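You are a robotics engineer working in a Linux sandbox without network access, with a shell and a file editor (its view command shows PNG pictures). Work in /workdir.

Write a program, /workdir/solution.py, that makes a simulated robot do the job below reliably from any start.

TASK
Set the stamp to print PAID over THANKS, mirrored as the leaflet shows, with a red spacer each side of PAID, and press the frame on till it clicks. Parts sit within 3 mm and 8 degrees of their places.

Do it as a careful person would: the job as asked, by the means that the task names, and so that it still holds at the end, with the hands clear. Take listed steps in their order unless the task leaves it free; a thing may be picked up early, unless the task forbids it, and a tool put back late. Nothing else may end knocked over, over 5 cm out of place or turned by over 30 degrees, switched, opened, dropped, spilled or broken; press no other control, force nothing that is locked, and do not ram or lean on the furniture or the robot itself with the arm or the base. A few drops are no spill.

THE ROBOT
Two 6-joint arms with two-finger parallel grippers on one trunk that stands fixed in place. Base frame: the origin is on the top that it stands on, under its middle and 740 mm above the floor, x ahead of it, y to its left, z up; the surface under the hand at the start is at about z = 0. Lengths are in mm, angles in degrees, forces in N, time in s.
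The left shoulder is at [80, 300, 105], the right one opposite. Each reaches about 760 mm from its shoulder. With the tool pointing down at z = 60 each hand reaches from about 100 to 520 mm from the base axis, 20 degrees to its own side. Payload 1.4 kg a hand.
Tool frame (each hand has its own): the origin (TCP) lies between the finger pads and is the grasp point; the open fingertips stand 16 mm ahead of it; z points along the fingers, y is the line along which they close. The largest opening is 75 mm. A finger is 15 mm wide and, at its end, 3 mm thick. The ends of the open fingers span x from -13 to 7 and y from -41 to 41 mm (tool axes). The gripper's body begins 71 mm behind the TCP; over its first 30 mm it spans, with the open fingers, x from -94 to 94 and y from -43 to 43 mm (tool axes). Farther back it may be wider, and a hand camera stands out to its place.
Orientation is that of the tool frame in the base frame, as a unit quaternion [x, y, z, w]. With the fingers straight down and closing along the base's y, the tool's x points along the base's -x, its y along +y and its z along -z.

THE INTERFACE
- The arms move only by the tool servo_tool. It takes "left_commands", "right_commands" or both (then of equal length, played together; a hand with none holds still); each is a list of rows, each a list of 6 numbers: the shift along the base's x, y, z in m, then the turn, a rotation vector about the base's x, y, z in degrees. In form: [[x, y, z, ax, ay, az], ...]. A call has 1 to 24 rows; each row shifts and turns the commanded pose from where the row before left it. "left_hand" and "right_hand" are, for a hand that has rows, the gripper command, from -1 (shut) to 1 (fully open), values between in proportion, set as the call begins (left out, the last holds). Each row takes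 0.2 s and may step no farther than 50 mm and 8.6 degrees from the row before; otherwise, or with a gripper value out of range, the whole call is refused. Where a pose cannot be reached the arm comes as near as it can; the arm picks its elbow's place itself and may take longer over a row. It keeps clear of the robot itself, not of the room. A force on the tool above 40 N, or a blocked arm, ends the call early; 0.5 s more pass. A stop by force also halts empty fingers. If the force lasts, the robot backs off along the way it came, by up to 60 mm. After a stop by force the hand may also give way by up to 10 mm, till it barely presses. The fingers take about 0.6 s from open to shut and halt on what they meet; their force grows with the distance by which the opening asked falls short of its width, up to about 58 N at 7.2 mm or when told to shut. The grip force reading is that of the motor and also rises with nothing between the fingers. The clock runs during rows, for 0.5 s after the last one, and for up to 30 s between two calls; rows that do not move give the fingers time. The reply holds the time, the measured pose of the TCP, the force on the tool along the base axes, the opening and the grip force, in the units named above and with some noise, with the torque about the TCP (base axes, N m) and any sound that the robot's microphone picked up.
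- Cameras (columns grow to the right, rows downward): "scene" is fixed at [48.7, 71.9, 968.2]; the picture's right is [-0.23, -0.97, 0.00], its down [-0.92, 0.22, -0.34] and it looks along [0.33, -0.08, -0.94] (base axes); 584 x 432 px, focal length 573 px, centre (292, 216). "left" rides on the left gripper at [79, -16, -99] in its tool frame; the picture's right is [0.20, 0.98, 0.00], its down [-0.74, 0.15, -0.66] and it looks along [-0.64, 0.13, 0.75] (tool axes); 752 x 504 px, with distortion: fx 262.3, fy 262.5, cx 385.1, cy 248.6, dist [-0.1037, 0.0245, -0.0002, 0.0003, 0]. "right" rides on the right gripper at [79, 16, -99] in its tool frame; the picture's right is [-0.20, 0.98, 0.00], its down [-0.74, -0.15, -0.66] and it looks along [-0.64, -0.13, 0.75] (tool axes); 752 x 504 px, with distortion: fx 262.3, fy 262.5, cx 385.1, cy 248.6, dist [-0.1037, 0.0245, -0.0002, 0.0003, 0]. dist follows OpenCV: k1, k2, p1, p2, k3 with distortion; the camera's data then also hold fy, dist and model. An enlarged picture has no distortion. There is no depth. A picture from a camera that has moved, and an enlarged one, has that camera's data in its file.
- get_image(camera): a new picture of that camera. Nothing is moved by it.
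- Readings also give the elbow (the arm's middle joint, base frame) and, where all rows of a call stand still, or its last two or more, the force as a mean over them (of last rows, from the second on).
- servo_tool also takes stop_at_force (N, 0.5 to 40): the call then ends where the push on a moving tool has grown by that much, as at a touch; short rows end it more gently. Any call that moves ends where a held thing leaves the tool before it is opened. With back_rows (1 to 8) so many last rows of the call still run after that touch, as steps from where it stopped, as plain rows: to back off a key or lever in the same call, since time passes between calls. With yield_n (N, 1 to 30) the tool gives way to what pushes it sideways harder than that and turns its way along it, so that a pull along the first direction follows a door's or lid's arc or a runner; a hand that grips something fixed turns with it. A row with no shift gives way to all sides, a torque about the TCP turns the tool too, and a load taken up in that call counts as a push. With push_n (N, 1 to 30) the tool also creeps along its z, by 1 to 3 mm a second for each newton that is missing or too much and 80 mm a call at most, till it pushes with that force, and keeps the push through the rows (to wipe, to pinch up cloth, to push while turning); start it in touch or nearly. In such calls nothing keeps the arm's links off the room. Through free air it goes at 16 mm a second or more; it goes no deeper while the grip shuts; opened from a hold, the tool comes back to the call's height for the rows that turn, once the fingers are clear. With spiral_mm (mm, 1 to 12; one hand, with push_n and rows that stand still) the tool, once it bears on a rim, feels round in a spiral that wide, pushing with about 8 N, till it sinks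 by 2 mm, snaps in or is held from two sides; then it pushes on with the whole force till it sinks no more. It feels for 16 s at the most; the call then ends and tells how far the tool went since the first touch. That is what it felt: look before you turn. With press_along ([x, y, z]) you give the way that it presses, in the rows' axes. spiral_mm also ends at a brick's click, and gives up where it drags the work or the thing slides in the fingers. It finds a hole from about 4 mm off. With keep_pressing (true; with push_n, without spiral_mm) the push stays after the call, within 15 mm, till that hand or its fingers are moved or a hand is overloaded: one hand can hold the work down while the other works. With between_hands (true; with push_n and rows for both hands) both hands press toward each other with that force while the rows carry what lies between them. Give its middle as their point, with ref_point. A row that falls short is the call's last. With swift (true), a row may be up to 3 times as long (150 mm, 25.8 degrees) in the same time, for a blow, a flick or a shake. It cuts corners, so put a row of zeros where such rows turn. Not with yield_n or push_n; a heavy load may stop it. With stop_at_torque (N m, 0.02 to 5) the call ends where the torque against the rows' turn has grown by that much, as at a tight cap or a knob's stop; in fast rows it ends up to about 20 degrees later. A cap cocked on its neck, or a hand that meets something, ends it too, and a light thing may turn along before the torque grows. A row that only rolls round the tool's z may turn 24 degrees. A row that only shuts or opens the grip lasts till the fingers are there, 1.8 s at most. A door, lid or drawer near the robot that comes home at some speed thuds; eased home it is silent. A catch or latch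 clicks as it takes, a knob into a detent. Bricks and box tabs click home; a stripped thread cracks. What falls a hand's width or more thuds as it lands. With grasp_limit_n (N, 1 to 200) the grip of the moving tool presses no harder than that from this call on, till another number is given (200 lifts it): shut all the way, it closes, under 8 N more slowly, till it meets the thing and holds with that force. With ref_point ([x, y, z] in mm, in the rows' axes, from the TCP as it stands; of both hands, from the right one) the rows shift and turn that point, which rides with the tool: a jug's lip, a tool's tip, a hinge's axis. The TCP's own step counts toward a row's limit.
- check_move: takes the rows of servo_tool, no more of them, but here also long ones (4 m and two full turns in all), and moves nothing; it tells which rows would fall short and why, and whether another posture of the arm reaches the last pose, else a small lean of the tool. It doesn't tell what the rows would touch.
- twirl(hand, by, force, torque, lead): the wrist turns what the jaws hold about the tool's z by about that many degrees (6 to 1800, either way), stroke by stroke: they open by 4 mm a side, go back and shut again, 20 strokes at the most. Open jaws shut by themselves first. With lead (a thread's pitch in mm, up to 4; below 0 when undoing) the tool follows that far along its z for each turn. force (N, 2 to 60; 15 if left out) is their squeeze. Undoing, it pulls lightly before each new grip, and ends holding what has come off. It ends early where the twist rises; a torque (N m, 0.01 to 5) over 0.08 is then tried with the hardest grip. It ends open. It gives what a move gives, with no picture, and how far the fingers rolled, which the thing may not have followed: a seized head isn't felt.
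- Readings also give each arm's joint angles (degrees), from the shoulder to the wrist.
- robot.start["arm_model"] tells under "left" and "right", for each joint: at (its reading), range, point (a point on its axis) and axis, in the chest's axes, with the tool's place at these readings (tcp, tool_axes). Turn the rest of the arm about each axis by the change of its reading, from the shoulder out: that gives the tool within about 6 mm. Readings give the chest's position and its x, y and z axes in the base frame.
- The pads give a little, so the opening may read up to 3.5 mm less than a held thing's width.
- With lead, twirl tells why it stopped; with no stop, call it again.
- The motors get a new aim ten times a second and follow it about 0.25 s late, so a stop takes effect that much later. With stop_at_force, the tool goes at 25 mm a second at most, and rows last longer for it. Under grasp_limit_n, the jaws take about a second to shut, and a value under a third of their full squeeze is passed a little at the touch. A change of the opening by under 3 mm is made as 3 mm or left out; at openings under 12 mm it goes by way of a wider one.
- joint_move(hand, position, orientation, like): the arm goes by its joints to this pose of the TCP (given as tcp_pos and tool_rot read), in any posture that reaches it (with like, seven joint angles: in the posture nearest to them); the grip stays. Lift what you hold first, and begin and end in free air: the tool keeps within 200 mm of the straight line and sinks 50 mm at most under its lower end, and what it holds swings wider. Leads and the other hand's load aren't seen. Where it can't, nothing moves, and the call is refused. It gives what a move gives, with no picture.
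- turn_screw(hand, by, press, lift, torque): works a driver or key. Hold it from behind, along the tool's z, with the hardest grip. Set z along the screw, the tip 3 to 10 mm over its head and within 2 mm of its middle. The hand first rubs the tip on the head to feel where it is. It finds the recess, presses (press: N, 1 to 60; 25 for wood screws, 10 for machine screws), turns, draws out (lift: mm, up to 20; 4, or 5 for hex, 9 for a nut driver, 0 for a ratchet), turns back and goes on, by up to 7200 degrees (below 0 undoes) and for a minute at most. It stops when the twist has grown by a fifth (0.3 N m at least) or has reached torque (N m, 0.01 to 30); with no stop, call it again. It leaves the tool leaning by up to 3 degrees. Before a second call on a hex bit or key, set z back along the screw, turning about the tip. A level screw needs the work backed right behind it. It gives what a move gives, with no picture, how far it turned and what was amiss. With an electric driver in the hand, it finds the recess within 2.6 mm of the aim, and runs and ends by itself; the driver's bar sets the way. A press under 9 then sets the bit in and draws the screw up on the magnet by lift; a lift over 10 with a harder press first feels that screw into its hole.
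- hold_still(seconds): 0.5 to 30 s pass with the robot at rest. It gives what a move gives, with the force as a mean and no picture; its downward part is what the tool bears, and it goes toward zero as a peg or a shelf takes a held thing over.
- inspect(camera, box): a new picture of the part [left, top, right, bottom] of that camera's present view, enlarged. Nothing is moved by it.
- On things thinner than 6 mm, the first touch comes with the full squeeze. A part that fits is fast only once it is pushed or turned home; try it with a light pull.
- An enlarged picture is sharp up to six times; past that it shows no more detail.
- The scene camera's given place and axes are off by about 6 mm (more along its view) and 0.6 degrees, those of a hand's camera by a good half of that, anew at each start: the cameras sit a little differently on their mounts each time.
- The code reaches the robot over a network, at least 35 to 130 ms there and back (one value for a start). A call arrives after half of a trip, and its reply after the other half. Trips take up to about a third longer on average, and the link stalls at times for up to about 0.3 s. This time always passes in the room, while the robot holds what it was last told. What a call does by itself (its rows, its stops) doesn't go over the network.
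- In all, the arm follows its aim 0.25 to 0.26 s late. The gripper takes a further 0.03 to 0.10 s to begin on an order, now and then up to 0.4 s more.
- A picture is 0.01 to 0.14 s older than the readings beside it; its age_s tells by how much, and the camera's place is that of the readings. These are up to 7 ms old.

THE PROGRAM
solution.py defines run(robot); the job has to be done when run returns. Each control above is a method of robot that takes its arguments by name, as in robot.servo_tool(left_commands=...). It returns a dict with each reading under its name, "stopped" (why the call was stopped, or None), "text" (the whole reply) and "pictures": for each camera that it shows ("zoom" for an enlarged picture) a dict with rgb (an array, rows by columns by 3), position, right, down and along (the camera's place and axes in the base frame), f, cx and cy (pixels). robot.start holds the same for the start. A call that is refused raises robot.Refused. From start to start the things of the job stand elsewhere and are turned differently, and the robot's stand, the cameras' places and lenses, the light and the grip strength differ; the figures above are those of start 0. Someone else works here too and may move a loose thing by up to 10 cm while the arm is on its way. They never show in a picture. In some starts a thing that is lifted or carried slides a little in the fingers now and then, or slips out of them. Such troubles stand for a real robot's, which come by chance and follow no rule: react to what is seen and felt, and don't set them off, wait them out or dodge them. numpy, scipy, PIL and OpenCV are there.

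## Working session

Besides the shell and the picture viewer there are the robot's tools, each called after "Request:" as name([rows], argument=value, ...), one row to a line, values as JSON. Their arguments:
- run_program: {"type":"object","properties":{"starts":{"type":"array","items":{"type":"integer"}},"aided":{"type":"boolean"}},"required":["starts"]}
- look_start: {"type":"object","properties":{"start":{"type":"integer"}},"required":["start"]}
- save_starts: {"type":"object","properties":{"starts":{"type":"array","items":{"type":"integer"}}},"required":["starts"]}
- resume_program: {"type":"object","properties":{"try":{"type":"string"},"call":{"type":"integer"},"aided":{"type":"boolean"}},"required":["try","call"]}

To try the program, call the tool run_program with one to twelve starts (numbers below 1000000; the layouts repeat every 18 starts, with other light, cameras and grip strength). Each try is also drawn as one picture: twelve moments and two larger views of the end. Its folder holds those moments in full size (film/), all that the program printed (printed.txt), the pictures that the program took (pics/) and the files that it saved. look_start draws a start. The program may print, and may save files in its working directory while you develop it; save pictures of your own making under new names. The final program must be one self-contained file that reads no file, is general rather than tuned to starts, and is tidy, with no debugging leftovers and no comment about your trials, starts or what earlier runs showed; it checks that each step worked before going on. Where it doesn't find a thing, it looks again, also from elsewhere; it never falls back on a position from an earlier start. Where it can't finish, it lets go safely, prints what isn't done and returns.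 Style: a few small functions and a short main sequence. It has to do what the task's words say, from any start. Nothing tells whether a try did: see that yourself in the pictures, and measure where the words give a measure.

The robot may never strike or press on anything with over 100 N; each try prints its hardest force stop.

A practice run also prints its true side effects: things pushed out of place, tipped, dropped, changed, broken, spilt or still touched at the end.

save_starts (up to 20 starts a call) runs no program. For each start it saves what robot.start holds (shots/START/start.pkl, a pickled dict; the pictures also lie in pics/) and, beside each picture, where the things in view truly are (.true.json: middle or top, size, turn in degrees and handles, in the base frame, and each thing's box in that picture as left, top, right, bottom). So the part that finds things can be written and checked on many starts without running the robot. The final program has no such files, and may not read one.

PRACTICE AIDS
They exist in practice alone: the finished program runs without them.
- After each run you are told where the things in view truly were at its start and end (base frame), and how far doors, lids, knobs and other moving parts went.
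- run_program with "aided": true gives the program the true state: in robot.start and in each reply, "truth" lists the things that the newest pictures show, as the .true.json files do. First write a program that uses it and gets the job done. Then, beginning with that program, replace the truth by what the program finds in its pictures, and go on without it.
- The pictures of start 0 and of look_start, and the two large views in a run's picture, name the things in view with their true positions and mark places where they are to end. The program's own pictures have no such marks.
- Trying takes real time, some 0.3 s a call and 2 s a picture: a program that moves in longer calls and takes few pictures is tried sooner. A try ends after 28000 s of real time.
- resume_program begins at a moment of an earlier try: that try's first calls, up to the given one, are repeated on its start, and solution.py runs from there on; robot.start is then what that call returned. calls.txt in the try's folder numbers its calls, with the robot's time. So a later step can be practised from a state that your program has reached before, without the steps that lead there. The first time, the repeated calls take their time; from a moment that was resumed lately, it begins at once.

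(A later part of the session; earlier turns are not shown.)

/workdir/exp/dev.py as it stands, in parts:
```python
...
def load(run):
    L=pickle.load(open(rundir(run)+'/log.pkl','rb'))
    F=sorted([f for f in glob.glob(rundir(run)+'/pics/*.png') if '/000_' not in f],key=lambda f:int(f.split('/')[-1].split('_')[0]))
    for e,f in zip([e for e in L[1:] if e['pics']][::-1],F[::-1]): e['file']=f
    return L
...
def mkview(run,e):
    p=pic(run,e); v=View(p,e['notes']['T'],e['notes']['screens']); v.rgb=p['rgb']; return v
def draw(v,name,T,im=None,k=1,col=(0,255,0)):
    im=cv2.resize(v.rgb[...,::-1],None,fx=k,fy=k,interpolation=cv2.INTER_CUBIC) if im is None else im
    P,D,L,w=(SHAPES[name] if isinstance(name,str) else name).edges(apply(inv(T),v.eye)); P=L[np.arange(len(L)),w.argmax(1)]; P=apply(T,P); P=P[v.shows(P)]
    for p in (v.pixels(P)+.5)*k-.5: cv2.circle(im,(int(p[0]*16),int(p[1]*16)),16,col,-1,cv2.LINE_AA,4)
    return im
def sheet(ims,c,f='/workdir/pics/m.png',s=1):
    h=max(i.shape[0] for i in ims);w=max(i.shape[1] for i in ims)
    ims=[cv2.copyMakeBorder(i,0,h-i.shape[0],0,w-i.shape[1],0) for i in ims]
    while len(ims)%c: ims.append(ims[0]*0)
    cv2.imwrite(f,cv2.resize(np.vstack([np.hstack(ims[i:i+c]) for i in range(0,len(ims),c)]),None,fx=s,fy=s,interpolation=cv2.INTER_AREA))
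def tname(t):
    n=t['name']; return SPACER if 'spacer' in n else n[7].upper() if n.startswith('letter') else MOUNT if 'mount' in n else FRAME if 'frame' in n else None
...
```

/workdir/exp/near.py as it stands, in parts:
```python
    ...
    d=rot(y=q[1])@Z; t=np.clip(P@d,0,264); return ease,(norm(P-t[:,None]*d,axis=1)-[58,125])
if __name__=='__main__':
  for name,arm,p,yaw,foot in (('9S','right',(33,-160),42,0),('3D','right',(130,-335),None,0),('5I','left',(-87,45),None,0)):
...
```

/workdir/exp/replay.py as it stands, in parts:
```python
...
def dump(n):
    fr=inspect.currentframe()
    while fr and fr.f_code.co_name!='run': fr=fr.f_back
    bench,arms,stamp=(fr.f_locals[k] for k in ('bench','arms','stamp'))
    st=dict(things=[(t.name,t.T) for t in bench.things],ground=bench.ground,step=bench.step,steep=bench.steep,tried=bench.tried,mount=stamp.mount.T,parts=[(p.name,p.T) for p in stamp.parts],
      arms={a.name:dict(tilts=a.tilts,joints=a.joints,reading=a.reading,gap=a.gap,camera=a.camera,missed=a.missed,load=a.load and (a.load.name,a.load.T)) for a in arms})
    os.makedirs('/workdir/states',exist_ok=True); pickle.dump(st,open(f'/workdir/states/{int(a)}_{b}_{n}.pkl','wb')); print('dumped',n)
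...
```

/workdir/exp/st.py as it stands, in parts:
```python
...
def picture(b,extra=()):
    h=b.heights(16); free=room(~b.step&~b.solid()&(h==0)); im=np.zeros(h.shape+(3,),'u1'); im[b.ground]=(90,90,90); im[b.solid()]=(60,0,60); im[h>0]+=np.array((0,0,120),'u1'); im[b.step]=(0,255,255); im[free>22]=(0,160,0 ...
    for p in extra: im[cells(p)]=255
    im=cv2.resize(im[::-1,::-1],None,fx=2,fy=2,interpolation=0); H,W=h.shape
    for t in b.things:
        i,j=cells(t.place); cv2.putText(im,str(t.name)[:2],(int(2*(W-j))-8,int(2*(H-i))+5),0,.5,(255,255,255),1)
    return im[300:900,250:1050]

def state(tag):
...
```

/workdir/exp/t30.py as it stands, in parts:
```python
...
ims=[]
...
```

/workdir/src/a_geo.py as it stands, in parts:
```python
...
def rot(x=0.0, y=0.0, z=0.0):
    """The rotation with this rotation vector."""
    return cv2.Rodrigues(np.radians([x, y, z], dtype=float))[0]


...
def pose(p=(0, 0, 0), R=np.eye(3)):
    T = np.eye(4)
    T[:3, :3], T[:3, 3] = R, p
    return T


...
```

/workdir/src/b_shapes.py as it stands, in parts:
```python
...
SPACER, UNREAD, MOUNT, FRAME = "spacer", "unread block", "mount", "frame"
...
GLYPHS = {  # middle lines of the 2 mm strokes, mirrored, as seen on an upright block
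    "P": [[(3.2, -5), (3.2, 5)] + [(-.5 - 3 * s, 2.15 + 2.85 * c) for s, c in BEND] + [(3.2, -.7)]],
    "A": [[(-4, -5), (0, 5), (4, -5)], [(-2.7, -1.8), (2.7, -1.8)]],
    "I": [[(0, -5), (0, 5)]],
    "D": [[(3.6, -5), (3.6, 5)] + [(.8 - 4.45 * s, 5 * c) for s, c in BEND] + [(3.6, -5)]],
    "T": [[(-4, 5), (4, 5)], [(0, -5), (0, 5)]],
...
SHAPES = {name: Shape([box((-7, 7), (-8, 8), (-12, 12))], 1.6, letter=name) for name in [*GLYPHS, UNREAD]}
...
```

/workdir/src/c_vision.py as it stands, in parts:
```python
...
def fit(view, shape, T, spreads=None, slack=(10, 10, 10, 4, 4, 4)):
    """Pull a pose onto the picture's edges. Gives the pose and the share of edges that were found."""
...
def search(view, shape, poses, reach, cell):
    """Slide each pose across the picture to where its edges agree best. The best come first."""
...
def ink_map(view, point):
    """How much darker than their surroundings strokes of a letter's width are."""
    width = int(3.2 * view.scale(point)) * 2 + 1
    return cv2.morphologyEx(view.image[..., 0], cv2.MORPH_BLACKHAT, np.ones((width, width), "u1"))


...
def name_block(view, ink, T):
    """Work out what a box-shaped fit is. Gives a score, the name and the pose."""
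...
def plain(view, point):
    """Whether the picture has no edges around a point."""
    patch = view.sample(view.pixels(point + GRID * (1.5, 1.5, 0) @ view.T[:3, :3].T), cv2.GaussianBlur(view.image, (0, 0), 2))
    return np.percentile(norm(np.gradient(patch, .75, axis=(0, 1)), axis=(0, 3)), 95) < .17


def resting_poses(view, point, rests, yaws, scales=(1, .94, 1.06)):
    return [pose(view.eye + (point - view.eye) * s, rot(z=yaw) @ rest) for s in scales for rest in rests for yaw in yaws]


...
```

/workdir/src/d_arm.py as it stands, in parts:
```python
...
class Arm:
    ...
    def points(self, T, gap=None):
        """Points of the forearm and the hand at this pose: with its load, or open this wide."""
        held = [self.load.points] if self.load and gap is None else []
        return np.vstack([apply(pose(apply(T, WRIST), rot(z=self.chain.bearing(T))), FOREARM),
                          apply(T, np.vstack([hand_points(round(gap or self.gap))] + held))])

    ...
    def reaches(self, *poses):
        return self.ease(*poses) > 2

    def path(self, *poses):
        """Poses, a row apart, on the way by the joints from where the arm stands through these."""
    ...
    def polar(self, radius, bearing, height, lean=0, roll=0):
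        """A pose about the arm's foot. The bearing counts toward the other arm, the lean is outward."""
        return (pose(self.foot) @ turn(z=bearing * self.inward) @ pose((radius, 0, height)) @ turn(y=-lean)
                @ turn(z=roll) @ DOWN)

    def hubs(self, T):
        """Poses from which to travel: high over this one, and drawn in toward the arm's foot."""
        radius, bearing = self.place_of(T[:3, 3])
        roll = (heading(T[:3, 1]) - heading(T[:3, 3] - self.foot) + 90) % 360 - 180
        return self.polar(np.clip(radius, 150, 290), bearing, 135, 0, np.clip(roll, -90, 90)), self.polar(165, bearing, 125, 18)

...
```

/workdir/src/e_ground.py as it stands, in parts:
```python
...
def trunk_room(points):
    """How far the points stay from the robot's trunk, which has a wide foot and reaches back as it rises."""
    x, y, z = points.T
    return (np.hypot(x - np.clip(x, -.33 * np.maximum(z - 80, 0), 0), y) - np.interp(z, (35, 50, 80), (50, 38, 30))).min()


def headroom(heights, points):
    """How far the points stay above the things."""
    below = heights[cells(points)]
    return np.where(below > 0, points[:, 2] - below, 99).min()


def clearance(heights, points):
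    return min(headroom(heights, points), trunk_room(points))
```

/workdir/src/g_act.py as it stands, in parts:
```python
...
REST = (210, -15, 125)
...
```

```bash
cd /workdir/exp; cat > t36.py <<'E'
from st import *
b,arms,s=state('26_77_488'); arm=arms['left']
print(arm.pose.round(2),arm.joints,arm.gap, arm.load.T.round(2))
heights=b.heights(15)
goal=arm.polar(*REST)
ends=(arm.pose,goal); spare=[clearance(heights, arm.points(T)) - 2 for T in ends]; print(spare,[ (headroom(heights,arm.points(T)),trunk_room(arm.points(T))) for T in ends])
(first, last) = ([[], *([hub] for hub in arm.hubs(T))] for T in ends)
for via in sorted((a + b for a, b in product(first, last)), key=len):
    way=arm.path(*via,goal)
    print(len(via),[arm.reaches(v) for v in via],[(int(headroom(heights,arm.points(T))),int(trunk_room(arm.points(T)))) for T in way[1:12]])
L=load('26:77')
for e in L[466:489]:
    if e['kind']=='check_move': print(e['n'],e['text'][:100])
    if e['kind']=='servo_tool': print(e['n'],len(e['args']['left_commands']),e['left_tcp_pos'],e['left_joint angles'])
cv2.imwrite('pics/m.png',picture(b))
E
python t36.py
```

```text
[[   0.81   -0.14    0.58 -104.74]
 [  -0.11   -0.99   -0.08   42.14]
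 [   0.58    0.     -0.81   85.27]
 [   0.      0.      0.      1.  ]] [141.   32.1  85.8  85.8 114.9 -41.2] 12.1 [[-0.   -0.8   0.6   0.93]
 [-1.   -0.   -0.    0.19]
 [ 0.   -0.6  -0.8  16.92]
 [ 0.    0.    0.    1.  ]]
[np.float64(0.5377823433128555), np.float64(97.0)] [(np.float64(99.0), np.float64(2.5377823433128555)), (np.float64(99.0), np.float64(306.4494087003763))]
0 [] [(99, -24), (99, -29), (99, -29), (99, -29), (99, -29), (34, -29), (36, -29), (51, -23), (40, 7), (40, 38), (41, 67)]
1 [np.True_] [(99, -24), (99, -29), (99, -29), (99, -29), (99, -29), (37, -29), (38, -29), (54, -23), (43, 7), (44, 38), (46, 67)]
1 [np.True_] [(99, -22), (99, -26), (99, -28), (99, -29), (99, -29), (45, -29), (48, -29), (55, -29), (55, -13), (54, 13), (59, 42)]
1 [np.True_] [(99, -19), (99, -21), (99, -20), (99, -19), (99, -18), (99, -29), (99, -29), (99, -29), (99, -29), (99, -29), (68, -29)]
1 [np.True_] [(99, -3), (99, 12), (99, 20), (99, 20), (99, 19), (99, 7), (99, 0), (99, 9), (99, 21), (99, 28), (99, 38)]
2 [np.True_, np.True_] [(99, -19), (99, -21), (99, -20), (99, -19), (99, -18), (99, -29), (99, -29), (99, -29), (99, -29), (99, -29), (70, -29)]
2 [np.True_, np.True_] [(99, -19), (99, -21), (99, -20), (99, -19), (99, -18), (99, -26), (99, -29), (99, -29), (99, -29), (99, -29), (76, -29)]
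2 [np.True_, np.True_] [(99, -3), (99, 12), (99, 20), (99, 20), (99, 19), (99, 7), (99, 0), (99, 9), (99, 21), (99, 28), (99, 38)]
2 [np.True_, np.True_] [(99, -3), (99, 12), (99, 20), (99, 20), (99, 19), (99, 7), (99, 0), (99, 9), (99, 21), (99, 28), (99, 38)]
466 5 [264.1, 354.5, 124.1] [-14.7, -4.4, 0.0, 108.9, 74.8, 90.4, 0.4]
467 every row is in reach
468 24 [-36.7, 164.5, 128.0] [123.8, -31.4, 0.0, 126.2, 66.6, 87.9, -1.3]
469 16 [-143.7, 72.4, 95.0] [147.4, 17.2, 0.0, 96.6, 74.3, 105.7, -61.4]
474 5 [-144.3, 72.0, 94.9] [147.4, 17.5, 0.0, 96.3, 74.5, 105.6, -61.5]
475 every row is in reach
476 every row is in reach
477 7 [-105.1, 47.3, 75.1] [142.5, 31.9, 0.0, 89.3, 82.3, 117.0, -38.5]
479 2 [-101.1, 44.6, 63.2] [140.8, 33.1, 0.0, 89.6, 81.1, 115.2, -40.3]
481 2 [-101.2, 45.0, 45.1] [140.3, 36.3, 0.0, 89.4, 80.4, 113.4, -42.5]
483 1 [-102.9, 44.7, 34.4] [140.6, 35.7, 0.0, 92.0, 76.2, 113.8, -41.9]
484 1 [-103.4, 44.2, 36.3] [140.9, 35.6, 0.0, 92.0, 76.2, 114.6, -41.1]
485 5 [-103.4, 43.9, 36.8] [141.0, 35.5, 0.0, 92.1, 76.1, 114.9, -41.2]
486 3 [-104.1, 43.1, 85.6] [141.0, 32.1, 0.0, 85.8, 85.8, 114.9, -41.2]
488 1 [-103.8, 42.9, 84.5] [140.9, 32.1, 0.0, 86.1, 85.4, 114.9, -41.2]
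```

```bash
cd /workdir/exp; cat dev.py show.py | head -80; python - <<'E'
from dev import *
L=load('26:68')
for e in L[1003:]:
    nt=e.get('notes',{})
    if 'spot' in nt or any(k.startswith('fit') for k in nt):
        tr=[t for t in e.get('truth') or [] if tname(t)=='K']
        pt=nt.get('spot',(0,None))[1]
        fits=[(k,v[0][:3,3].round(),v[0][2,:3].round(2),round(v[1],2)) for k,v in nt.items() if k.startswith('fit')]
        if fits and abs(fits[0][1][0]-220)<35 and abs(fits[0][1][1]-45)<35: print(e['n'],nt['arm'],fits, tr[:1] if e['n']<1100 else '')
E
```

```text
import pickle,glob,time,sys,json
import numpy as np
np.set_printoptions(suppress=True,precision=2,linewidth=220)
for f in sorted(glob.glob('/workdir/src/[a-y]_*.py')): exec(compile(open(f).read(),f,'exec'))
import os
if os.path.exists('/workdir/pics/m.png'): os.remove('/workdir/pics/m.png')
def rundir(run):
    a,_,b=str(run).partition(':'); return glob.glob(f'/workdir/runs/{int(a):03d}_start{b or "*"}')[0]
def load(run):
    L=pickle.load(open(rundir(run)+'/log.pkl','rb'))
    F=sorted([f for f in glob.glob(rundir(run)+'/pics/*.png') if '/000_' not in f],key=lambda f:int(f.split('/')[-1].split('_')[0]))
    for e,f in zip([e for e in L[1:] if e['pics']][::-1],F[::-1]): e['file']=f
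    return L
def pic(run,e):
    (c,p),=e['pics'].items(); f=e['file']; return dict(p,rgb=np.ascontiguousarray(cv2.imread(f)[...,::-1]))
def mkview(run,e):
    p=pic(run,e); v=View(p,e['notes']['T'],e['notes']['screens']); v.rgb=p['rgb']; return v
def draw(v,name,T,im=None,k=1,col=(0,255,0)):
    im=cv2.resize(v.rgb[...,::-1],None,fx=k,fy=k,interpolation=cv2.INTER_CUBIC) if im is None else im
    P,D,L,w=(SHAPES[name] if isinstance(name,str) else name).edges(apply(inv(T),v.eye)); P=L[np.arange(len(L)),w.argmax(1)]; P=apply(T,P); P=P[v.shows(P)]
    for p in (v.pixels(P)+.5)*k-.5: cv2.circle(im,(int(p[0]*16),int(p[1]*16)),16,col,-1,cv2.LINE_AA,4)
    return im
def sheet(ims,c,f='/workdir/pics/m.png',s=1):
    h=max(i.shape[0] for i in ims);w=max(i.shape[1] for i in ims)
    ims=[cv2.copyMakeBorder(i,0,h-i.shape[0],0,w-i.shape[1],0) for i in ims]
    while len(ims)%c: ims.append(ims[0]*0)
    cv2.imwrite(f,cv2.resize(np.vstack([np.hstack(ims[i:i+c]) for i in range(0,len(ims),c)]),None,fx=s,fy=s,interpolation=cv2.INTER_AREA))
def tname(t):
    n=t['name']; return SPACER if 'spacer' in n else n[7].upper() if n.startswith('letter') else MOUNT if 'mount' in n else FRAME if 'frame' in n else None
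def rd(e,h): return pose(e[h+'_tcp_pos'],Rotation.from_quat(e[h+'_tool_rot']).as_matrix())
# show.py run n1 n2 ... : pictures with noted fits
from dev import *
run=sys.argv[1]; L=load(run); a=sys.argv[2:]; s=.5; c=4
ns=[]
for x in a:
    if x.startswith('s='): s=float(x[2:])
    elif x.startswith('c='): c=int(x[2:])
    elif '-' in x: lo,hi=map(int,x.split('-')); ns+=[e['n'] for e in L[lo:hi+1] if 'T' in e.get('notes',{})]
    else: ns.append(max(e['n'] for e in L[:int(x)+1] if e['pics']))
ims=[]
for n in ns:
    e=L[n]; v=mkview(run,e); im=np.ascontiguousarray(v.rgb[...,::-1]); txt=str(n)
    for k,val in e['notes'].items():
        if k.startswith('fit'): im=draw(v,k[3:].rstrip('0123456789'),val[0],im); txt+=f' {k[3:9]} {val[1]:.2f}'
    cv2.putText(im,txt,(5,28),0,.9,(0,255,255),2); ims.append(im)
sheet(ims,min(c,len(ims)),s=s)
1009 left [('fitunread block4', array([214.,  44.,  16.]), array([0., 0., 1.]), 0), ('fitspacer6', array([214.,  44.,  16.]), array([0., 0., 1.]), 0)] [{'name': 'letter k block', 'centre': [221.0, 34.0, 10.0], 'size': [14.0, 16.0, 26.0], 'yaw': 83.0, 'tilt': 90, 'foot_top_z': [0.0, 21.0]}]
1029 right [('fitunread block4', array([220.,  26.,  16.]), array([0., 0., 1.]), 0), ('fitspacer6', array([220.,  26.,  16.]), array([0., 0., 1.]), 0)] [{'name': 'letter k block', 'centre': [221.0, 34.0, 10.0], 'size': [14.0, 16.0, 26.0], 'yaw': 83.0, 'tilt': 90, 'foot_top_z': [0.0, 21.0]}]
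1065 left [('fitunread block4', array([216.,  26.,  16.]), array([0., 0., 1.]), 0), ('fitspacer6', array([216.,  26.,  16.]), array([0., 0., 1.]), 0)] [{'name': 'letter k block', 'centre': [221.0, 34.0, 10.0], 'size': [14.0, 16.0, 26.0], 'yaw': 83.0, 'tilt': 90, 'foot_top_z': [0.0, 21.0]}]
1070 left [('fitunread block4', array([222.,  44.,  16.]), array([0., 0., 1.]), 0), ('fitspacer6', array([222.,  44.,  16.]), array([0., 0., 1.]), 0)] [{'name': 'letter k block', 'centre': [221.0, 34.0, 10.0], 'size': [14.0, 16.0, 26.0], 'yaw': 83.0, 'tilt': 90, 'foot_top_z': [0.0, 21.0]}]
1095 left [('fitunread block4', array([218.,  48.,  33.]), array([-0.99,  0.14, -0.05]), np.float64(0.8))] [{'name': 'letter k block', 'centre': [221.0, 34.0, 10.0], 'size': [14.0, 16.0, 26.0], 'yaw': 83.0, 'tilt': 90, 'foot_top_z': [0.0, 21.0]}]
1102 left [('fitunread block4', array([222.,  44.,  16.]), array([0., 0., 1.]), 0), ('fitspacer6', array([222.,  44.,  16.]), array([0., 0., 1.]), 0)] 
1103 left [('fitunread block4', array([218.,  48.,  33.]), array([0., 0., 1.]), 0), ('fitspacer6', array([218.,  48.,  33.]), array([0., 0., 1.]), 0)] 
1108 left [('fitunread block4', array([214.,  46.,  16.]), array([0., 0., 1.]), 0), ('fitspacer6', array([214.,  46.,  16.]), array([0., 0., 1.]), 0)] 
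1126 right [('fitunread block4', array([221.,  25.,  16.]), array([0., 0., 1.]), 0), ('fitspacer6', array([221.,  25.,  16.]), array([0., 0., 1.]), 0)] 
1131 right [('fitunread block4', array([222.,  25.,  16.]), array([0., 0., 1.]), 0), ('fitspacer6', array([222.,  25.,  16.]), array([0., 0., 1.]), 0)] 
1166 left [('fitunread block4', array([213.,  43.,  16.]), array([-0.11, -0.99,  0.03]), np.float64(0.78))] 
1171 left [('fitunread block4', array([226.,  47.,  16.]), array([0., 0., 1.]), 0), ('fitspacer6', array([226.,  47.,  16.]), array([0., 0., 1.]), 0)] 
1197 left [('fitunread block4', array([218.,  55.,  12.]), array([-0.07, -0.99, -0.08]), np.float64(0.81))] 
1205 left [('fitunread block4', array([219.,  48.,  -7.]), array([ 0.04, -1.  , -0.  ]), np.float64(0.56))] 
1211 left [('fitunread block4', array([213.,  50.,  16.]), array([0., 0., 1.]), 0), ('fitspacer6', array([213.,  50.,  16.]), array([0., 0., 1.]), 0)] 
1231 right [('fitunread block4', array([222.,  23.,  16.]), array([0., 0., 1.]), 0), ('fitspacer6', array([222.,  23.,  16.]), array([0., 0., 1.]), 0)] 
1236 right [('fitunread block4', array([221.,  26.,  16.]), array([0., 0., 1.]), 0), ('fitspacer6', array([221.,  26.,  16.]), array([0., 0., 1.]), 0)] 
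1271 left [('fitunread block4', array([211.,  44.,  16.]), array([0., 0., 1.]), 0), ('fitspacer6', array([211.,  44.,  16.]), array([0., 0., 1.]), 0)] 
1272 left [('fitunread block4', array([209.,  58.,  29.]), array([-0.98, -0.2 , -0.03]), np.float64(0.77))] 
1276 left [('fitunread block4', array([212.,  57.,  16.]), array([0., 0., 1.]), 0), ('fitspacer6', array([212.,  57.,  16.]), array([0., 0., 1.]), 0)] 
1304 left [('fitunread block4', array([212.,  56.,  16.]), array([0., 0., 1.]), 0), ('fitspacer6', array([212.,  56.,  16.]), array([0., 0., 1.]), 0)] 
1306 left [('fitunread block4', array([209.,  58.,  29.]), array([0., 0., 1.]), 0), ('fitspacer6', array([209.,  58.,  29.]), array([0., 0., 1.]), 0)] 
1311 left [('fitunread block4', array([213.,  45.,  16.]), array([0., 0., 1.]), 0), ('fitspacer6', array([213.,  45.,  16.]), array([0., 0., 1.]), 0)] 
1331 right [('fitunread block4', array([220.,  26.,  16.]), array([0., 0., 1.]), 0), ('fitspacer6', array([220.,  26.,  16.]), array([0., 0., 1.]), 0)] 
1367 left [('fitunread block4', array([211.,  53.,  12.]), array([-0.04,  1.  , -0.08]), np.float64(0.76))] 
1371 left [('fitunread block4', array([211.,  54.,  16.]), array([0., 0., 1.]), 0), ('fitspacer6', array([211.,  54.,  16.]), array([0., 0., 1.]), 0)] 
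1394 left [('fitunread block4', array([213.,  59.,  17.]), array([-0.09, -1.  ,  0.  ]), np.float64(0.76))] 
1403 left [('fitunread block4', array([214.,  52.,  -5.]), array([ 0.04, -1.  ,  0.01]), np.float64(0.53))] 
1415 left [('fitunread block4', array([214.,  63.,  19.]), array([-0.03, -1.  ,  0.03]), np.float64(0.79))] 
1424 left [('fitunread block4', array([221.,  54.,  -8.]), array([ 0.1 , -1.  ,  0.02]), np.float64(0.57))] 
1436 left [('fitunread block4', array([223.,  63.,  -3.]), array([-1.  ,  0.02, -0.08]), np.float64(0.75))] 
1444 left [('fitunread block4', array([234.,  49., -23.]), array([-1.  , -0.08, -0.02]), np.float64(0.54))] 
1450 left [('fitunread block4', array([214.,  45.,  16.]), array([0., 0., 1.]), 0), ('fitspacer6', array([214.,  45.,  16.]), array([0., 0., 1.]), 0)] 
1470 right [('fitunread block4', array([220.,  25.,  16.]), array([0., 0., 1.]), 0), ('fitspacer6', array([220.,  25.,  16.]), array([0., 0., 1.]), 0)] 
1475 right [('fitunread block4', array([221.,  25.,  16.]), array([0., 0., 1.]), 0), ('fitspacer6', array([221.,  25.,  16.]), array([0., 0., 1.]), 0)] 
1510 left [('fitunread block4', array([221.,  43.,  16.]), array([0., 0., 1.]), 0), ('fitspacer6', array([221.,  43.,  16.]), array([0., 0., 1.]), 0)] 
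1511 left [('fitunread block4', array([221.,  43.,  16.]), array([0., 0., 1.]), 0), ('fitspacer6', array([221.,  43.,  16.]), array([0., 0., 1.]), 0)] 
1515 left [('fitunread block4', array([225.,  46.,  16.]), array([0., 0., 1.]), 0), ('fitspacer6', array([225.,  46.,  16.]), array([0., 0., 1.]), 0)] 
1516 left [('fitunread block4', array([225.,  46.,  16.]), array([0., 0., 1.]), 0), ('fitspacer6', array([225.,  46.,  16.]), array([0., 0., 1.]), 0)] 
1530 left [('fitunread block4', array([222.,  46.,  16.]), array([0., 0., 1.]), 0), ('fitspacer6', array([222.,  46.,  16.]), array([0., 0., 1.]), 0)] 
1536 left [('fitunread block4', array([221.,  35.,  16.]), array([0., 0., 1.]), 0), ('fitspacer6', array([221.,  35.,  16.]), array([0., 0., 1.]), 0)] 
1543 left [('fitunread block4', array([220.,  44.,  16.]), array([0., 0., 1.]), 0), ('fitspacer6', array([220.,  44.,  16.]), array([0., 0., 1.]), 0)] 
1561 right [('fitunread block4', array([221.,  23.,  16.]), array([0., 0., 1.]), 0), ('fitspacer6', array([221.,  23.,  16.]), array([0., 0., 1.]), 0)] 
1566 right [('fitunread block4', array([221.,  26.,  16.]), array([0., 0., 1.]), 0), ('fitspacer6', array([221.,  26.,  16.]), array([0., 0., 1.]), 0)] 
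1601 left [('fitunread block4', array([221.,  42.,  16.]), array([0., 0., 1.]), 0), ('fitspacer6', array([221.,  42.,  16.]), array([0., 0., 1.]), 0)] 
1602 left [('fitunread block4', array([207.,  67.,  31.]), array([-0.98,  0.17,  0.06]), np.float64(0.77))] 
1606 left [('fitunread block4', array([212.,  66.,  16.]), array([0., 0., 1.]), 0), ('fitspacer6', array([212.,  66.,  16.]), array([0., 0., 1.]), 0)] 
1633 left [('fitunread block4', array([210.,  64.,  16.]), array([0., 0., 1.]), 0), ('fitspacer6', array([210.,  64.,  16.]), array([0., 0., 1.]), 0)] 
1637 left [('fitunread block4', array([207.,  67.,  31.]), array([0., 0., 1.]), 0), ('fitspacer6', array([207.,  67.,  31.]), array([0., 0., 1.]), 0)] 
1661 right [('fitunread block4', array([220.,  26.,  16.]), array([0., 0., 1.]), 0), ('fitspacer6', array([220.,  26.,  16.]), array([0., 0., 1.]), 0)] 
1697 left [('fitunread block4', array([222.,  41.,  11.]), array([ 0.03, -1.  ,  0.08]), np.float64(0.77))] 
1701 left [('fitunread block4', array([208.,  62.,  16.]), array([0., 0., 1.]), 0), ('fitspacer6', array([208.,  62.,  16.]), array([0., 0., 1.]), 0)] 
1702 left [('fitunread block4', array([208.,  62.,  16.]), array([0., 0., 1.]), 0), ('fitspacer6', array([208.,  62.,  16.]), array([0., 0., 1.]), 0)] 
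1727 left [('fitunread block4', array([213.,  67.,  22.]), array([ 0.02, -1.  , -0.02]), np.float64(0.78))] 
1737 left [('fitunread block4', array([216.,  42.,   6.]), array([-0.1 , -0.99, -0.03]), np.float64(0.51))] 
```

```bash
cd /workdir/exp; python show.py 26:68 1009 1029 1065 1070 1095 1166 1197 1205 1436 s=.5 c=3
```

```text
(no output)
```

View /workdir/pics/m.png

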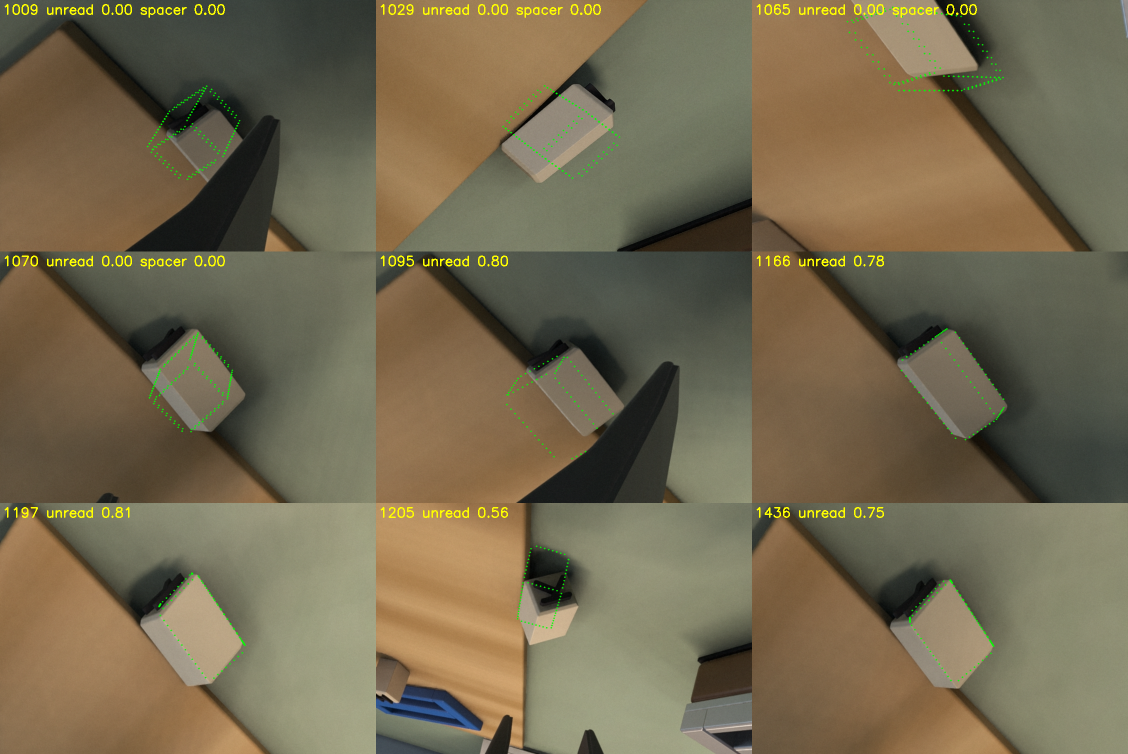

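```bash
cd /workdir/exp; cat > t37.py <<'E'
from dev import *
TILTED=[rot(y=pitch) @ rot(x=roll) @ rot(y=90) for pitch in range(-45, 46, 15) for roll in range(0, 180, 15)]
def cands(view,kind,point,rests,yaws,scales,n):
    shape,ink,res=SHAPES[kind],ink_map(view,point),[]
    for T in search(view,shape,resting_poses(view,point,rests,yaws,scales),9,.7)[:n]:
        T,share=fit(view,shape,T)
        res+=name_block(view,ink,T) if kind==UNREAD else [(share,kind,T)]
    return max(res,key=lambda r:r[0])
def tilt(T): return np.degrees(np.arccos(min(1,abs(T[2,:3]).max())))
if __name__=='__main__':
    run='26:68'; L=load(run); ims=[]
    for n in (1009,1029,1065,1070,1095,1102,1126,1166,1197,1272,1367,1436,1602,1697,1727):
        e=L[n]; v=mkview(run,e); kind,pt=e['notes']['spot']; kind=UNREAD
        a=max((cands(v,kind,pt,r,range(0,180,10),(1,.94,1.06),4) for r in ([np.eye(3)],[rot(x=90),rot(y=90)])),key=lambda r:r[0])
        t=time.time(); b=cands(v,kind,pt,TILTED,range(0,180,15),(1,),6)
        print(n,'%.2f %s %.0f'%(a[0],a[1],tilt(a[2])),'| %.2f %s %.0f'%(b[0],b[1],tilt(b[2])),b[2][:3,3],b[2][2,:3],'%.1fs'%(time.time()-t))
        im=draw(v,b[1],b[2]); cv2.putText(im,'%d %.2f'%(n,b[0]),(5,28),0,.9,(0,255,255),2); ims.append(im)
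    sheet(ims,5,s=.4)
E
python t37.py
```

```text
1009 0.54 unread block 4 | 0.69 unread block 41 [212.8   55.85  31.68] [ 0.59 -0.29 -0.75] 0.8s
1029 0.50 unread block 4 | 0.82 unread block 44 [221.17  25.61  16.53] [-0.72 -0.69 -0.01] 1.0s
1065 0.83 unread block 7 | 0.68 unread block 43 [215.09  34.03  24.33] [ 0.04 -0.68 -0.74] 1.1s
1070 0.68 unread block 10 | 0.80 unread block 39 [224.    42.3   10.15] [ 0.77 -0.62 -0.16] 0.9s
1095 0.76 unread block 8 | 0.89 unread block 34 [221.27  44.66  15.46] [ 0.83 -0.53 -0.17] 1.2s
1102 0.65 unread block 6 | 0.83 unread block 38 [225.16  44.04  10.71] [ 0.79 -0.61 -0.04] 1.0s
1126 0.43 unread block 5 | 0.85 unread block 45 [221.04  29.    11.8 ] [-0.7  -0.71 -0.02] 1.3s
1166 0.74 unread block 7 | 0.89 unread block 38 [212.55  42.4   16.01] [ 0.79 -0.61  0.04] 1.2s
1197 0.78 unread block 6 | 0.83 unread block 34 [217.13  51.5   13.96] [ 0.83 -0.55  0.08] 1.1s
1272 0.73 unread block 11 | 0.90 unread block 35 [211.53  46.48  19.22] [-0.82  0.51  0.25] 1.6s
1367 0.72 unread block 5 | 0.88 unread block 44 [220.94  37.86  11.27] [-0.72  0.66  0.21] 1.1s
1436 0.70 unread block 4 | 0.83 unread block 27 [217.41  61.55  15.45] [-0.89  0.45  0.07] 1.2s
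1602 0.74 unread block 10 | 0.93 unread block 31 [221.82  44.35  18.71] [0.86 0.52 0.04] 0.9s
1697 0.71 unread block 5 | 0.92 unread block 37 [221.72  37.42   9.84] [-0.8  -0.61 -0.01] 1.1s
1727 0.72 unread block 1 | 0.84 unread block 27 [212.85  63.87  18.73] [ 0.89 -0.43  0.13] 1.1s
```

View /workdir/pics/m.png

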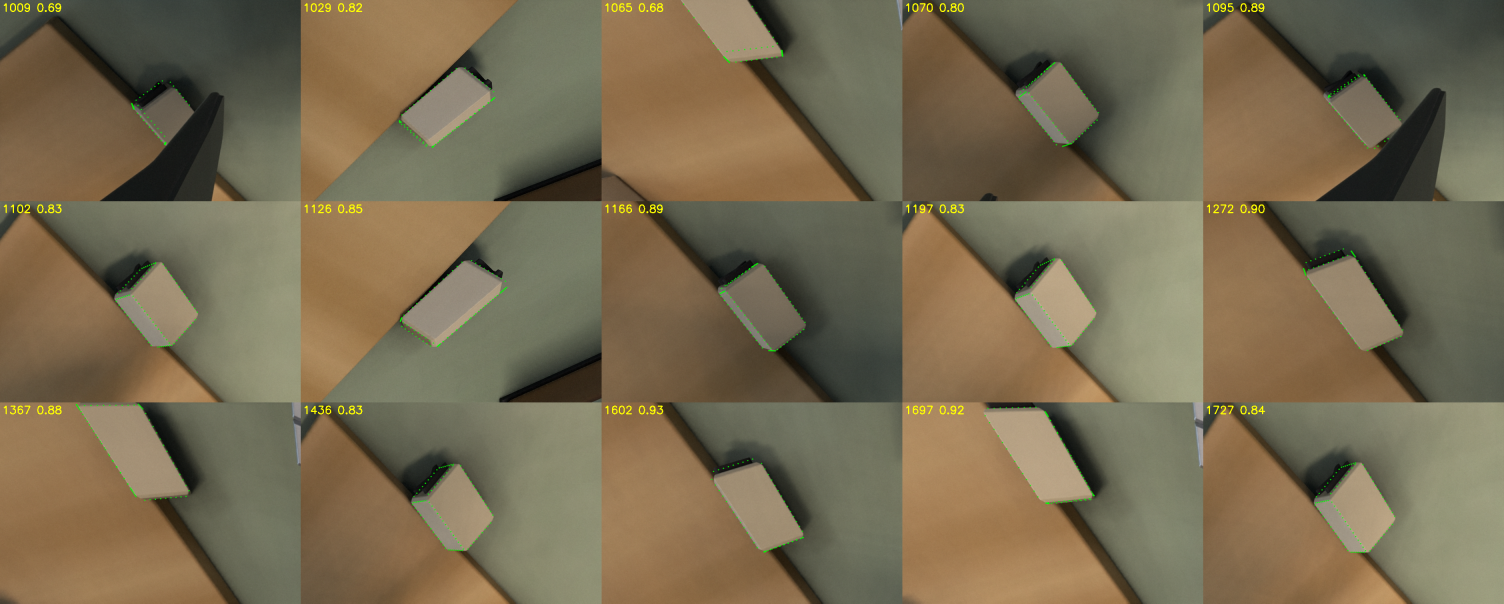

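```bash
cd /workdir/exp; cat > t38.py <<'E'
from t37 import *
import random
half=int(sys.argv[1]); out=[]
runs=['26:%d'%s for s in (79,74,76,55,60,62,64,65,67,75,77)][half::2]
for run in runs:
    L=load(run); seen=0
    for e in L:
        nt=e.get('notes',{})
        if 'spot' not in nt or nt['spot'][0] in (MOUNT,FRAME): continue
        fs=[(k[3:].rstrip('0123456789'),v) for k,v in nt.items() if k.startswith('fit')]
        name,(T,sh)=fs[-1]
        if sh>.92 or name in GLYPHS: continue
        v=mkview(run,e); pt=nt['spot'][1]
        if sh==0 and plain(v,pt): continue
        kind=SPACER if name==SPACER and sh>0 else UNREAD
        a=max((cands(v,kind,pt,r,range(0,180,10),(1,.94,1.06),4) for r in ([np.eye(3)],[rot(x=90),rot(y=90)])),key=lambda r:r[0])
        if a[0]>.85: continue
        b=cands(v,kind,pt,TILTED,range(0,180,15),(1,),6)
        out.append((run,e['n'],kind,a,b,sh))
        if b[0]>.72 and tilt(b[2])>11: print(run,e['n'],kind[:2],'%.2f %.0f | %.2f %.0f'%(a[0],tilt(a[2]),b[0],tilt(b[2])),b[2][:3,3].round(),flush=True)
pickle.dump(out,open(f'/tmp/t38_{half}.pkl','wb')); print(len(out))
E
(OMP_NUM_THREADS=1 timeout 560 python t38.py 0 > /tmp/a0 2>&1 & OMP_NUM_THREADS=1 timeout 560 python t38.py 1 > /tmp/a1 2>&1; wait); cat /tmp/a0 /tmp/a1
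```

```text
26:76 457 un 0.75 5 | 0.82 46 [306. 166.  30.]
26:76 527 un 0.66 8 | 0.81 36 [372. 156.   3.]
26:76 1182 un 0.64 7 | 0.73 45 [301. 154.  16.]
26:60 1004 sp 0.74 3 | 0.72 47 [314. 140.   3.]
26:64 850 un 0.81 2 | 0.85 16 [274. 352.   6.]
26:67 57 un 0.62 0 | 0.81 45 [ 258. -252.   11.]
26:67 58 un 0.77 9 | 0.78 40 [ 255. -254.   20.]
26:67 465 un 0.45 3 | 0.83 28 [ 266. -251.   -4.]
26:77 247 un 0.85 5 | 0.82 22 [267.  91.   2.]
26:77 310 un 0.67 7 | 0.76 21 [249. 212.   7.]
26:77 311 un 0.67 8 | 0.77 21 [249. 212.   8.]
26:77 361 sp 0.80 2 | 0.84 16 [ 389. -126.    7.]
105
26:74 78 un 0.81 1 | 0.77 30 [203. -25.  11.]
26:74 383 un 0.76 4 | 0.79 19 [266. 351.  26.]
26:74 472 un 0.80 5 | 0.80 22 [156.  48.   4.]
26:55 382 sp 0.75 2 | 0.82 45 [495. -93.   2.]
26:65 35 un 0.45 3 | 0.80 45 [ 287. -116.   22.]
41
```

```bash
cd /workdir/exp; cat > t39.py <<'E'
from t37 import *
O=pickle.load(open('/tmp/t38_0.pkl','rb'))+pickle.load(open('/tmp/t38_1.pkl','rb')); ims=[]; Ls={}
for run,n,kind,a,b,sh in O:
    if b[0]>.76 and tilt(b[2])>11:
        L=Ls.setdefault(run,load(run)); v=mkview(run,L[n]); im=draw(v,b[1],b[2]); cv2.putText(im,'%s %d %.2f %.2f'%(run,n,a[0],b[0]),(5,38),0,1.3,(0,255,255),3); ims.append(im)
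sheet(ims,5,s=.4)
E
python t39.py
```

```text
(no output)
```

View /workdir/pics/m.png

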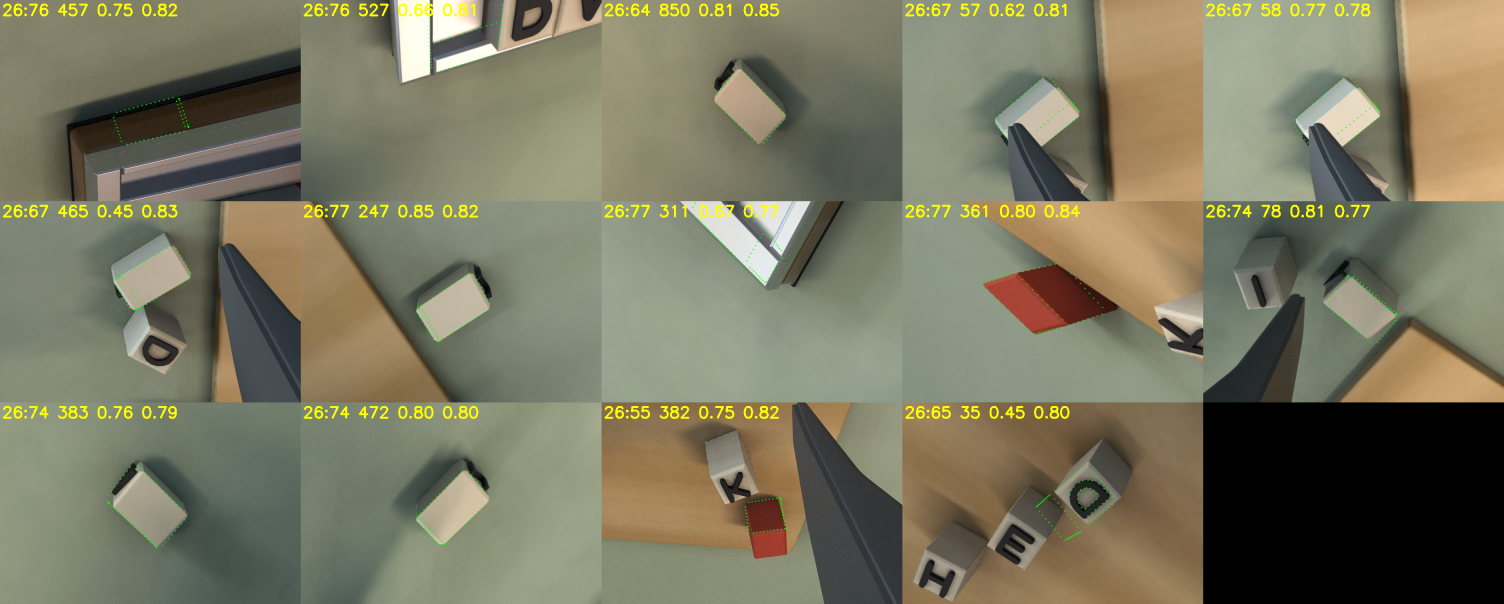

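```bash
cd /workdir/exp; grep -E "SETBACK|take|things|follow" ../runs/026_start67/dbg.txt | cut -c1-330 | head -90
```

```text
98 things D[287, -264, 11] H[341, -248, 10] N[376, -197, 18] L[374, -141, 18] spacer[337, -123, 17] A[421, -103, 18] E[319, -84, 21] A[463, -65, 20] unread block[207, -68, 10]* P[352, -80, 20] spacer[448, -1, 18] frame[505, -176, 12] K[419, -215, 17] unread block[277, -267, -8]* S[84, -57, 17] mount[321, 126, 33]
112 take right spacer 445.5  -5.5  17.6 | 1.0
159 take left spacer 131.0  -2.6  12.4 | 1.0
203 take right D 283.4 -249.9  10.9 | 1.0
204 SETBACK the right hand has no grip on the D
222 SETBACK the D is not where it was
234 SETBACK the unread block is not where it was
246 take left unread block 248.4 -267.1  16.7 | -0.0
260 SETBACK the left hand did not get down to the unread block
350 things H[338, -246, 11] N[373, -194, 20] spacer[337, -116, 17] E[311, -78, 19] P[334, -76, 18] A[412, -98, 19] unread block[208, -64, 4]* L[364, -135, 19] A[462, -66, 19] K[413, -209, 18] frame[503, -179, 12] D[285, -259, 16] S[90, -58, 16] mount[301, 109, 36]
350 SETBACK the left arm has no way there
362 take left unread block 186.4 -76.2  11.1 | -0.0
408 take left T 278.8 346.9  10.9 | 1.0
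415 SETBACK the D is not where it was
507 things H[335, -239, 11] N[371, -187, 18] E[315, -71, 18] A[414, -90, 19] spacer[330, -109, 21] P[345, -68, 21] A[460, -67, 21] L[366, -127, 20] frame[502, -179, 13] K[415, -201, 18] unread block[260, -261, 11]* D[285, -261, 14] mount[303, 109, 36] S[70, -73, 13] T[276, 345, 12]
511 take right D 283.1 -251.2  10.9 | 1.0
520 follow failed D 0.65
520 SETBACK the D is not where it was
537 take right D 283.3 -251.7  10.9 | 1.0
538 SETBACK the right hand has no grip on the D
631 things H[340, -235, 10] N[374, -182, 18] L[372, -124, 18] spacer[327, -108, 17] A[418, -87, 18] E[305, -70, 22] P[350, -64, 20] A[462, -66, 19] frame[505, -177, 12] K[418, -199, 17] unread block[267, -264, 10]* S[85, -57, 15] D[287, -260, 18] mount[296, 110, 36] T[277, 347, 12]
631 SETBACK the left arm has no way there
644 take right D 283.2 -251.0  11.0 | 1.0
765 things H[339, -245, 11] N[369, -196, 20] E[316, -81, 24] P[329, -81, 24] spacer[333, -120, 18] D[140, -5, 12] A[417, -100, 20] L[369, -137, 18] A[461, -66, 20] K[418, -211, 18] frame[503, -179, 12] unread block[258, -259, 12]* S[91, -58, 16] None[229, -29, 16] mount[300, 110, 37] T[279, 350, 12]
772 take left D 130.0  -0.2  15.6 | 1.0
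814 take right unread block 256.3 -249.2   8.2 | -0.0
853 take left unread block 118.6   3.1  10.8 | -0.0
895 take left unread block 271.1 250.6   8.6 | 0.0
945 take left unread block 270.7 203.1   8.7 | 0.0
987 SETBACK the I is not where it was
999 SETBACK the I is not where it was
1013 take left unread block 152.5 121.0  10.3 | -0.0
1024 SETBACK the left hand did not get down to the unread block
1039 take right unread block 170.5 128.6  12.2 | 0.0
1081 take left unread block 128.6  -0.4  10.5 | -0.0
1129 take left unread block 149.5  73.9   9.3 | 0.1
1172 take left unread block 270.8 246.4   8.4 | -0.0
1221 take left unread block 196.3 105.1   9.0 | -0.0
1264 take left unread block 316.4 264.5  13.8 | -1.0
1306 take left unread block 354.6 310.7   7.6 | -0.0
1354 take left I 274.9 203.2  12.0 | 1.0
1474 things N[365, -193, 19] A[408, -96, 20] A[461, -68, 19] spacer[329, -117, 18] P[339, -73, 21] L[360, -133, 20] frame[502, -181, 13] K[410, -206, 18] H[335, -247, 16] mount[304, 109, 36] S[70, -71, 13] T[262, 338, 14]
1479 take right A 414.3 -98.4  20.6 | 1.0
1521 take left A 129.4  -0.3  14.3 | 1.0
1565 take right P 343.0 -78.3  21.5 | 1.0
1609 take left P 130.3   0.4  13.5 | 1.0
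1655 take right spacer 329.0 -116.5  18.0 | 1.0
1696 take left spacer 129.6  -0.1  12.1 | 1.0
1744 take left S  64.0 -69.9  17.6 | 1.0
1786 take left S 291.8 199.3  13.1 | 1.0
1830 take right K 416.1 -207.1  19.7 | 1.0
1874 take left K 132.6  -0.3  14.4 | 1.0
1927 take right N 363.7 -188.4  20.4 | 1.0
1970 take left N 132.4   1.0  13.7 | 1.0
2014 take right A 457.8 -71.9  18.8 | 1.0
2057 take left A 128.6  -1.6  14.0 | 1.0
2100 take right H 331.5 -237.1  11.6 | 1.0
2144 take left H 132.9   0.5  13.4 | 1.0
2185 take left T 278.5 345.7  11.2 | 1.0
2227 take right frame 500.1 -182.1  11.0 | 1.0
2268 take left frame 130.8  -0.4   7.3 | 1.0
2290 follow failed mount 0.41
2290 SETBACK the mount is not where it was
2304 follow failed mount 0.4
2304 SETBACK the mount is not where it was
2348 take left frame 273.1 350.4   5.5 | 1.0
2399 SETBACK the frame did not click
```

```bash
cd /workdir/exp; awk '$1>=810 && $1<=1360' ../runs/026_start67/dbg.txt | grep -v find | cut -c1-140; python show.py 26:67 814 853 895 945 984 987 1013 1039 1081 1129 1172 1221 1264 1306 1354 s=.4 c=5
```

```text
814 take right unread block 256.3 -249.2   8.2 | -0.0
824 grip  -0.1  -1.3   0.3   0.3   0.1  -0.0 |
827 load unread block   3.6  -0.2  13.7 |   0.8  -0.9   0.6   0.4  -0.5  -0.3 | 0.85 12.2 
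832 load unread block   3.8  -0.3  13.6 |  -0.0   0.0   0.1  -0.1   0.0   0.0 | 0.9 12.2 
853 take left unread block 118.6   3.1  10.8 | -0.0
864 grip   0.6   0.3   0.3   0.3   0.1  -0.2 |
867 load unread block   2.1  -0.6  12.9 |  -0.7   2.1  -0.2   0.1  -0.1  -0.2 | 0.85 23.5 
873 load unread block   1.4  -0.3  13.9 |  -0.7   1.0  -0.3  -0.0  -0.0  -1.4 | 0.89 23.5 
895 take left unread block 271.1 250.6   8.6 | 0.0
906 grip  -1.0   0.2   1.3  -0.0  -0.2   0.0 |
909 load unread block   4.3   0.1  14.8 |  -0.2   0.2  -1.4   5.2  -0.0   0.0 | 0.92 12.2 
919 load unread block   4.6   0.1  14.9 |  -0.0   0.0  -0.3   2.5  -0.0   0.0 | 0.9 12.2 
945 take left unread block 270.7 203.1   8.7 | 0.0
956 grip  -0.7   0.0   1.1  -0.4   0.2  -0.2 |
959 load unread block   4.6   0.1  14.9 |   0.0   0.3  -1.1   5.5  -0.0  -0.0 | 0.92 12.2 
968 load unread block   4.6   0.1  15.1 |  -0.0  -0.2  -0.0   1.2  -0.0  -0.0 | 0.9 12.2 
987 SETBACK the I is not where it was
999 SETBACK the I is not where it was
1013 take left unread block 152.5 121.0  10.3 | -0.0
1024 grip   0.4  -4.3  -6.6   1.5   1.9   1.0 |
1024 SETBACK the left hand did not get down to the unread block
1039 take right unread block 170.5 128.6  12.2 | 0.0
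1049 grip  -0.2   0.2   0.8   0.0  -0.4   0.1 |
1052 load unread block   5.0  -0.8  10.3 |  -0.3   0.1   1.7  -0.6   1.0  -0.3 | 0.8 12.4 
1058 load unread block   5.3  -1.0   9.8 |  -0.2  -0.5   0.3   0.9   0.8   2.4 | 0.86 12.2 
1081 take left unread block 128.6  -0.4  10.5 | -0.0
1092 grip   0.8   0.1   2.1   0.2   0.4   0.2 |
1095 load unread block   0.7  -0.7  10.4 |  -0.7   1.2  -0.2  -0.5  -0.1   0.3 | 0.83 23.5 
1106 load unread block   0.4  -0.3  10.8 |  -0.3   0.4  -0.4  -2.7  -1.9  -0.4 | 0.89 23.5 
1129 take left unread block 149.5  73.9   9.3 | 0.1
1142 grip   0.0  -0.7   0.6  -0.3  -0.3   0.1 |
1145 load unread block   2.3   0.1   9.0 |   0.6  -0.1   1.2   5.7  -0.8   0.0 | 0.92 12.4 
1151 load unread block   2.3   0.1   9.1 |   0.0  -0.1   0.0  -0.2  -0.0   0.0 | 0.92 12.4 
1172 take left unread block 270.8 246.4   8.4 | -0.0
1183 grip   0.4   0.7   1.5   0.0   0.4  -0.3 |
1186 load unread block   3.2   0.0  14.6 |   0.2   0.2  -1.1   5.9  -0.0   0.0 | 0.87 12.6 
1192 load unread block   3.3   0.1  15.0 |   0.1  -0.3  -0.4   2.7   0.2   0.9 | 0.87 12.6 
1221 take left unread block 196.3 105.1   9.0 | -0.0
1232 grip  -0.0  -0.6  -0.4   0.0  -0.3  -0.0 |
1235 load unread block   2.8   0.2  14.8 |   0.9  -0.5   0.0   0.2   0.0   0.0 | 0.86 12.2 
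1241 load unread block   2.9   0.1  14.7 |  -0.0  -0.1   0.1  -0.1   0.0   0.0 | 0.86 12.1 
1264 take left unread block 316.4 264.5  13.8 | -1.0
1275 grip   0.9  -0.6   0.6   0.1   0.0  -0.2 |
1278 load unread block   8.1   0.2  15.7 |   0.1   0.7  -0.6  -0.0  -0.0  -0.0 | 0.91 14.1 
1283 load unread block   8.0   0.3  15.9 |  -0.1   0.0   0.1   0.0   0.6  -0.0 | 0.96 14.1 
1306 take left unread block 354.6 310.7   7.6 | -0.0
1317 grip   2.1  -1.1   1.5   0.3   0.2  -0.5 |
1320 load unread block   1.9   0.1  14.1 |  -0.3  -0.8   0.6   0.9  -0.3  -0.2 | 0.84 13.9 
1326 load unread block   2.0   0.1  14.1 |   0.0   0.1   0.0  -0.0  -0.1   0.0 | 0.89 13.9 
1354 take left I 274.9 203.2  12.0 | 1.0
```

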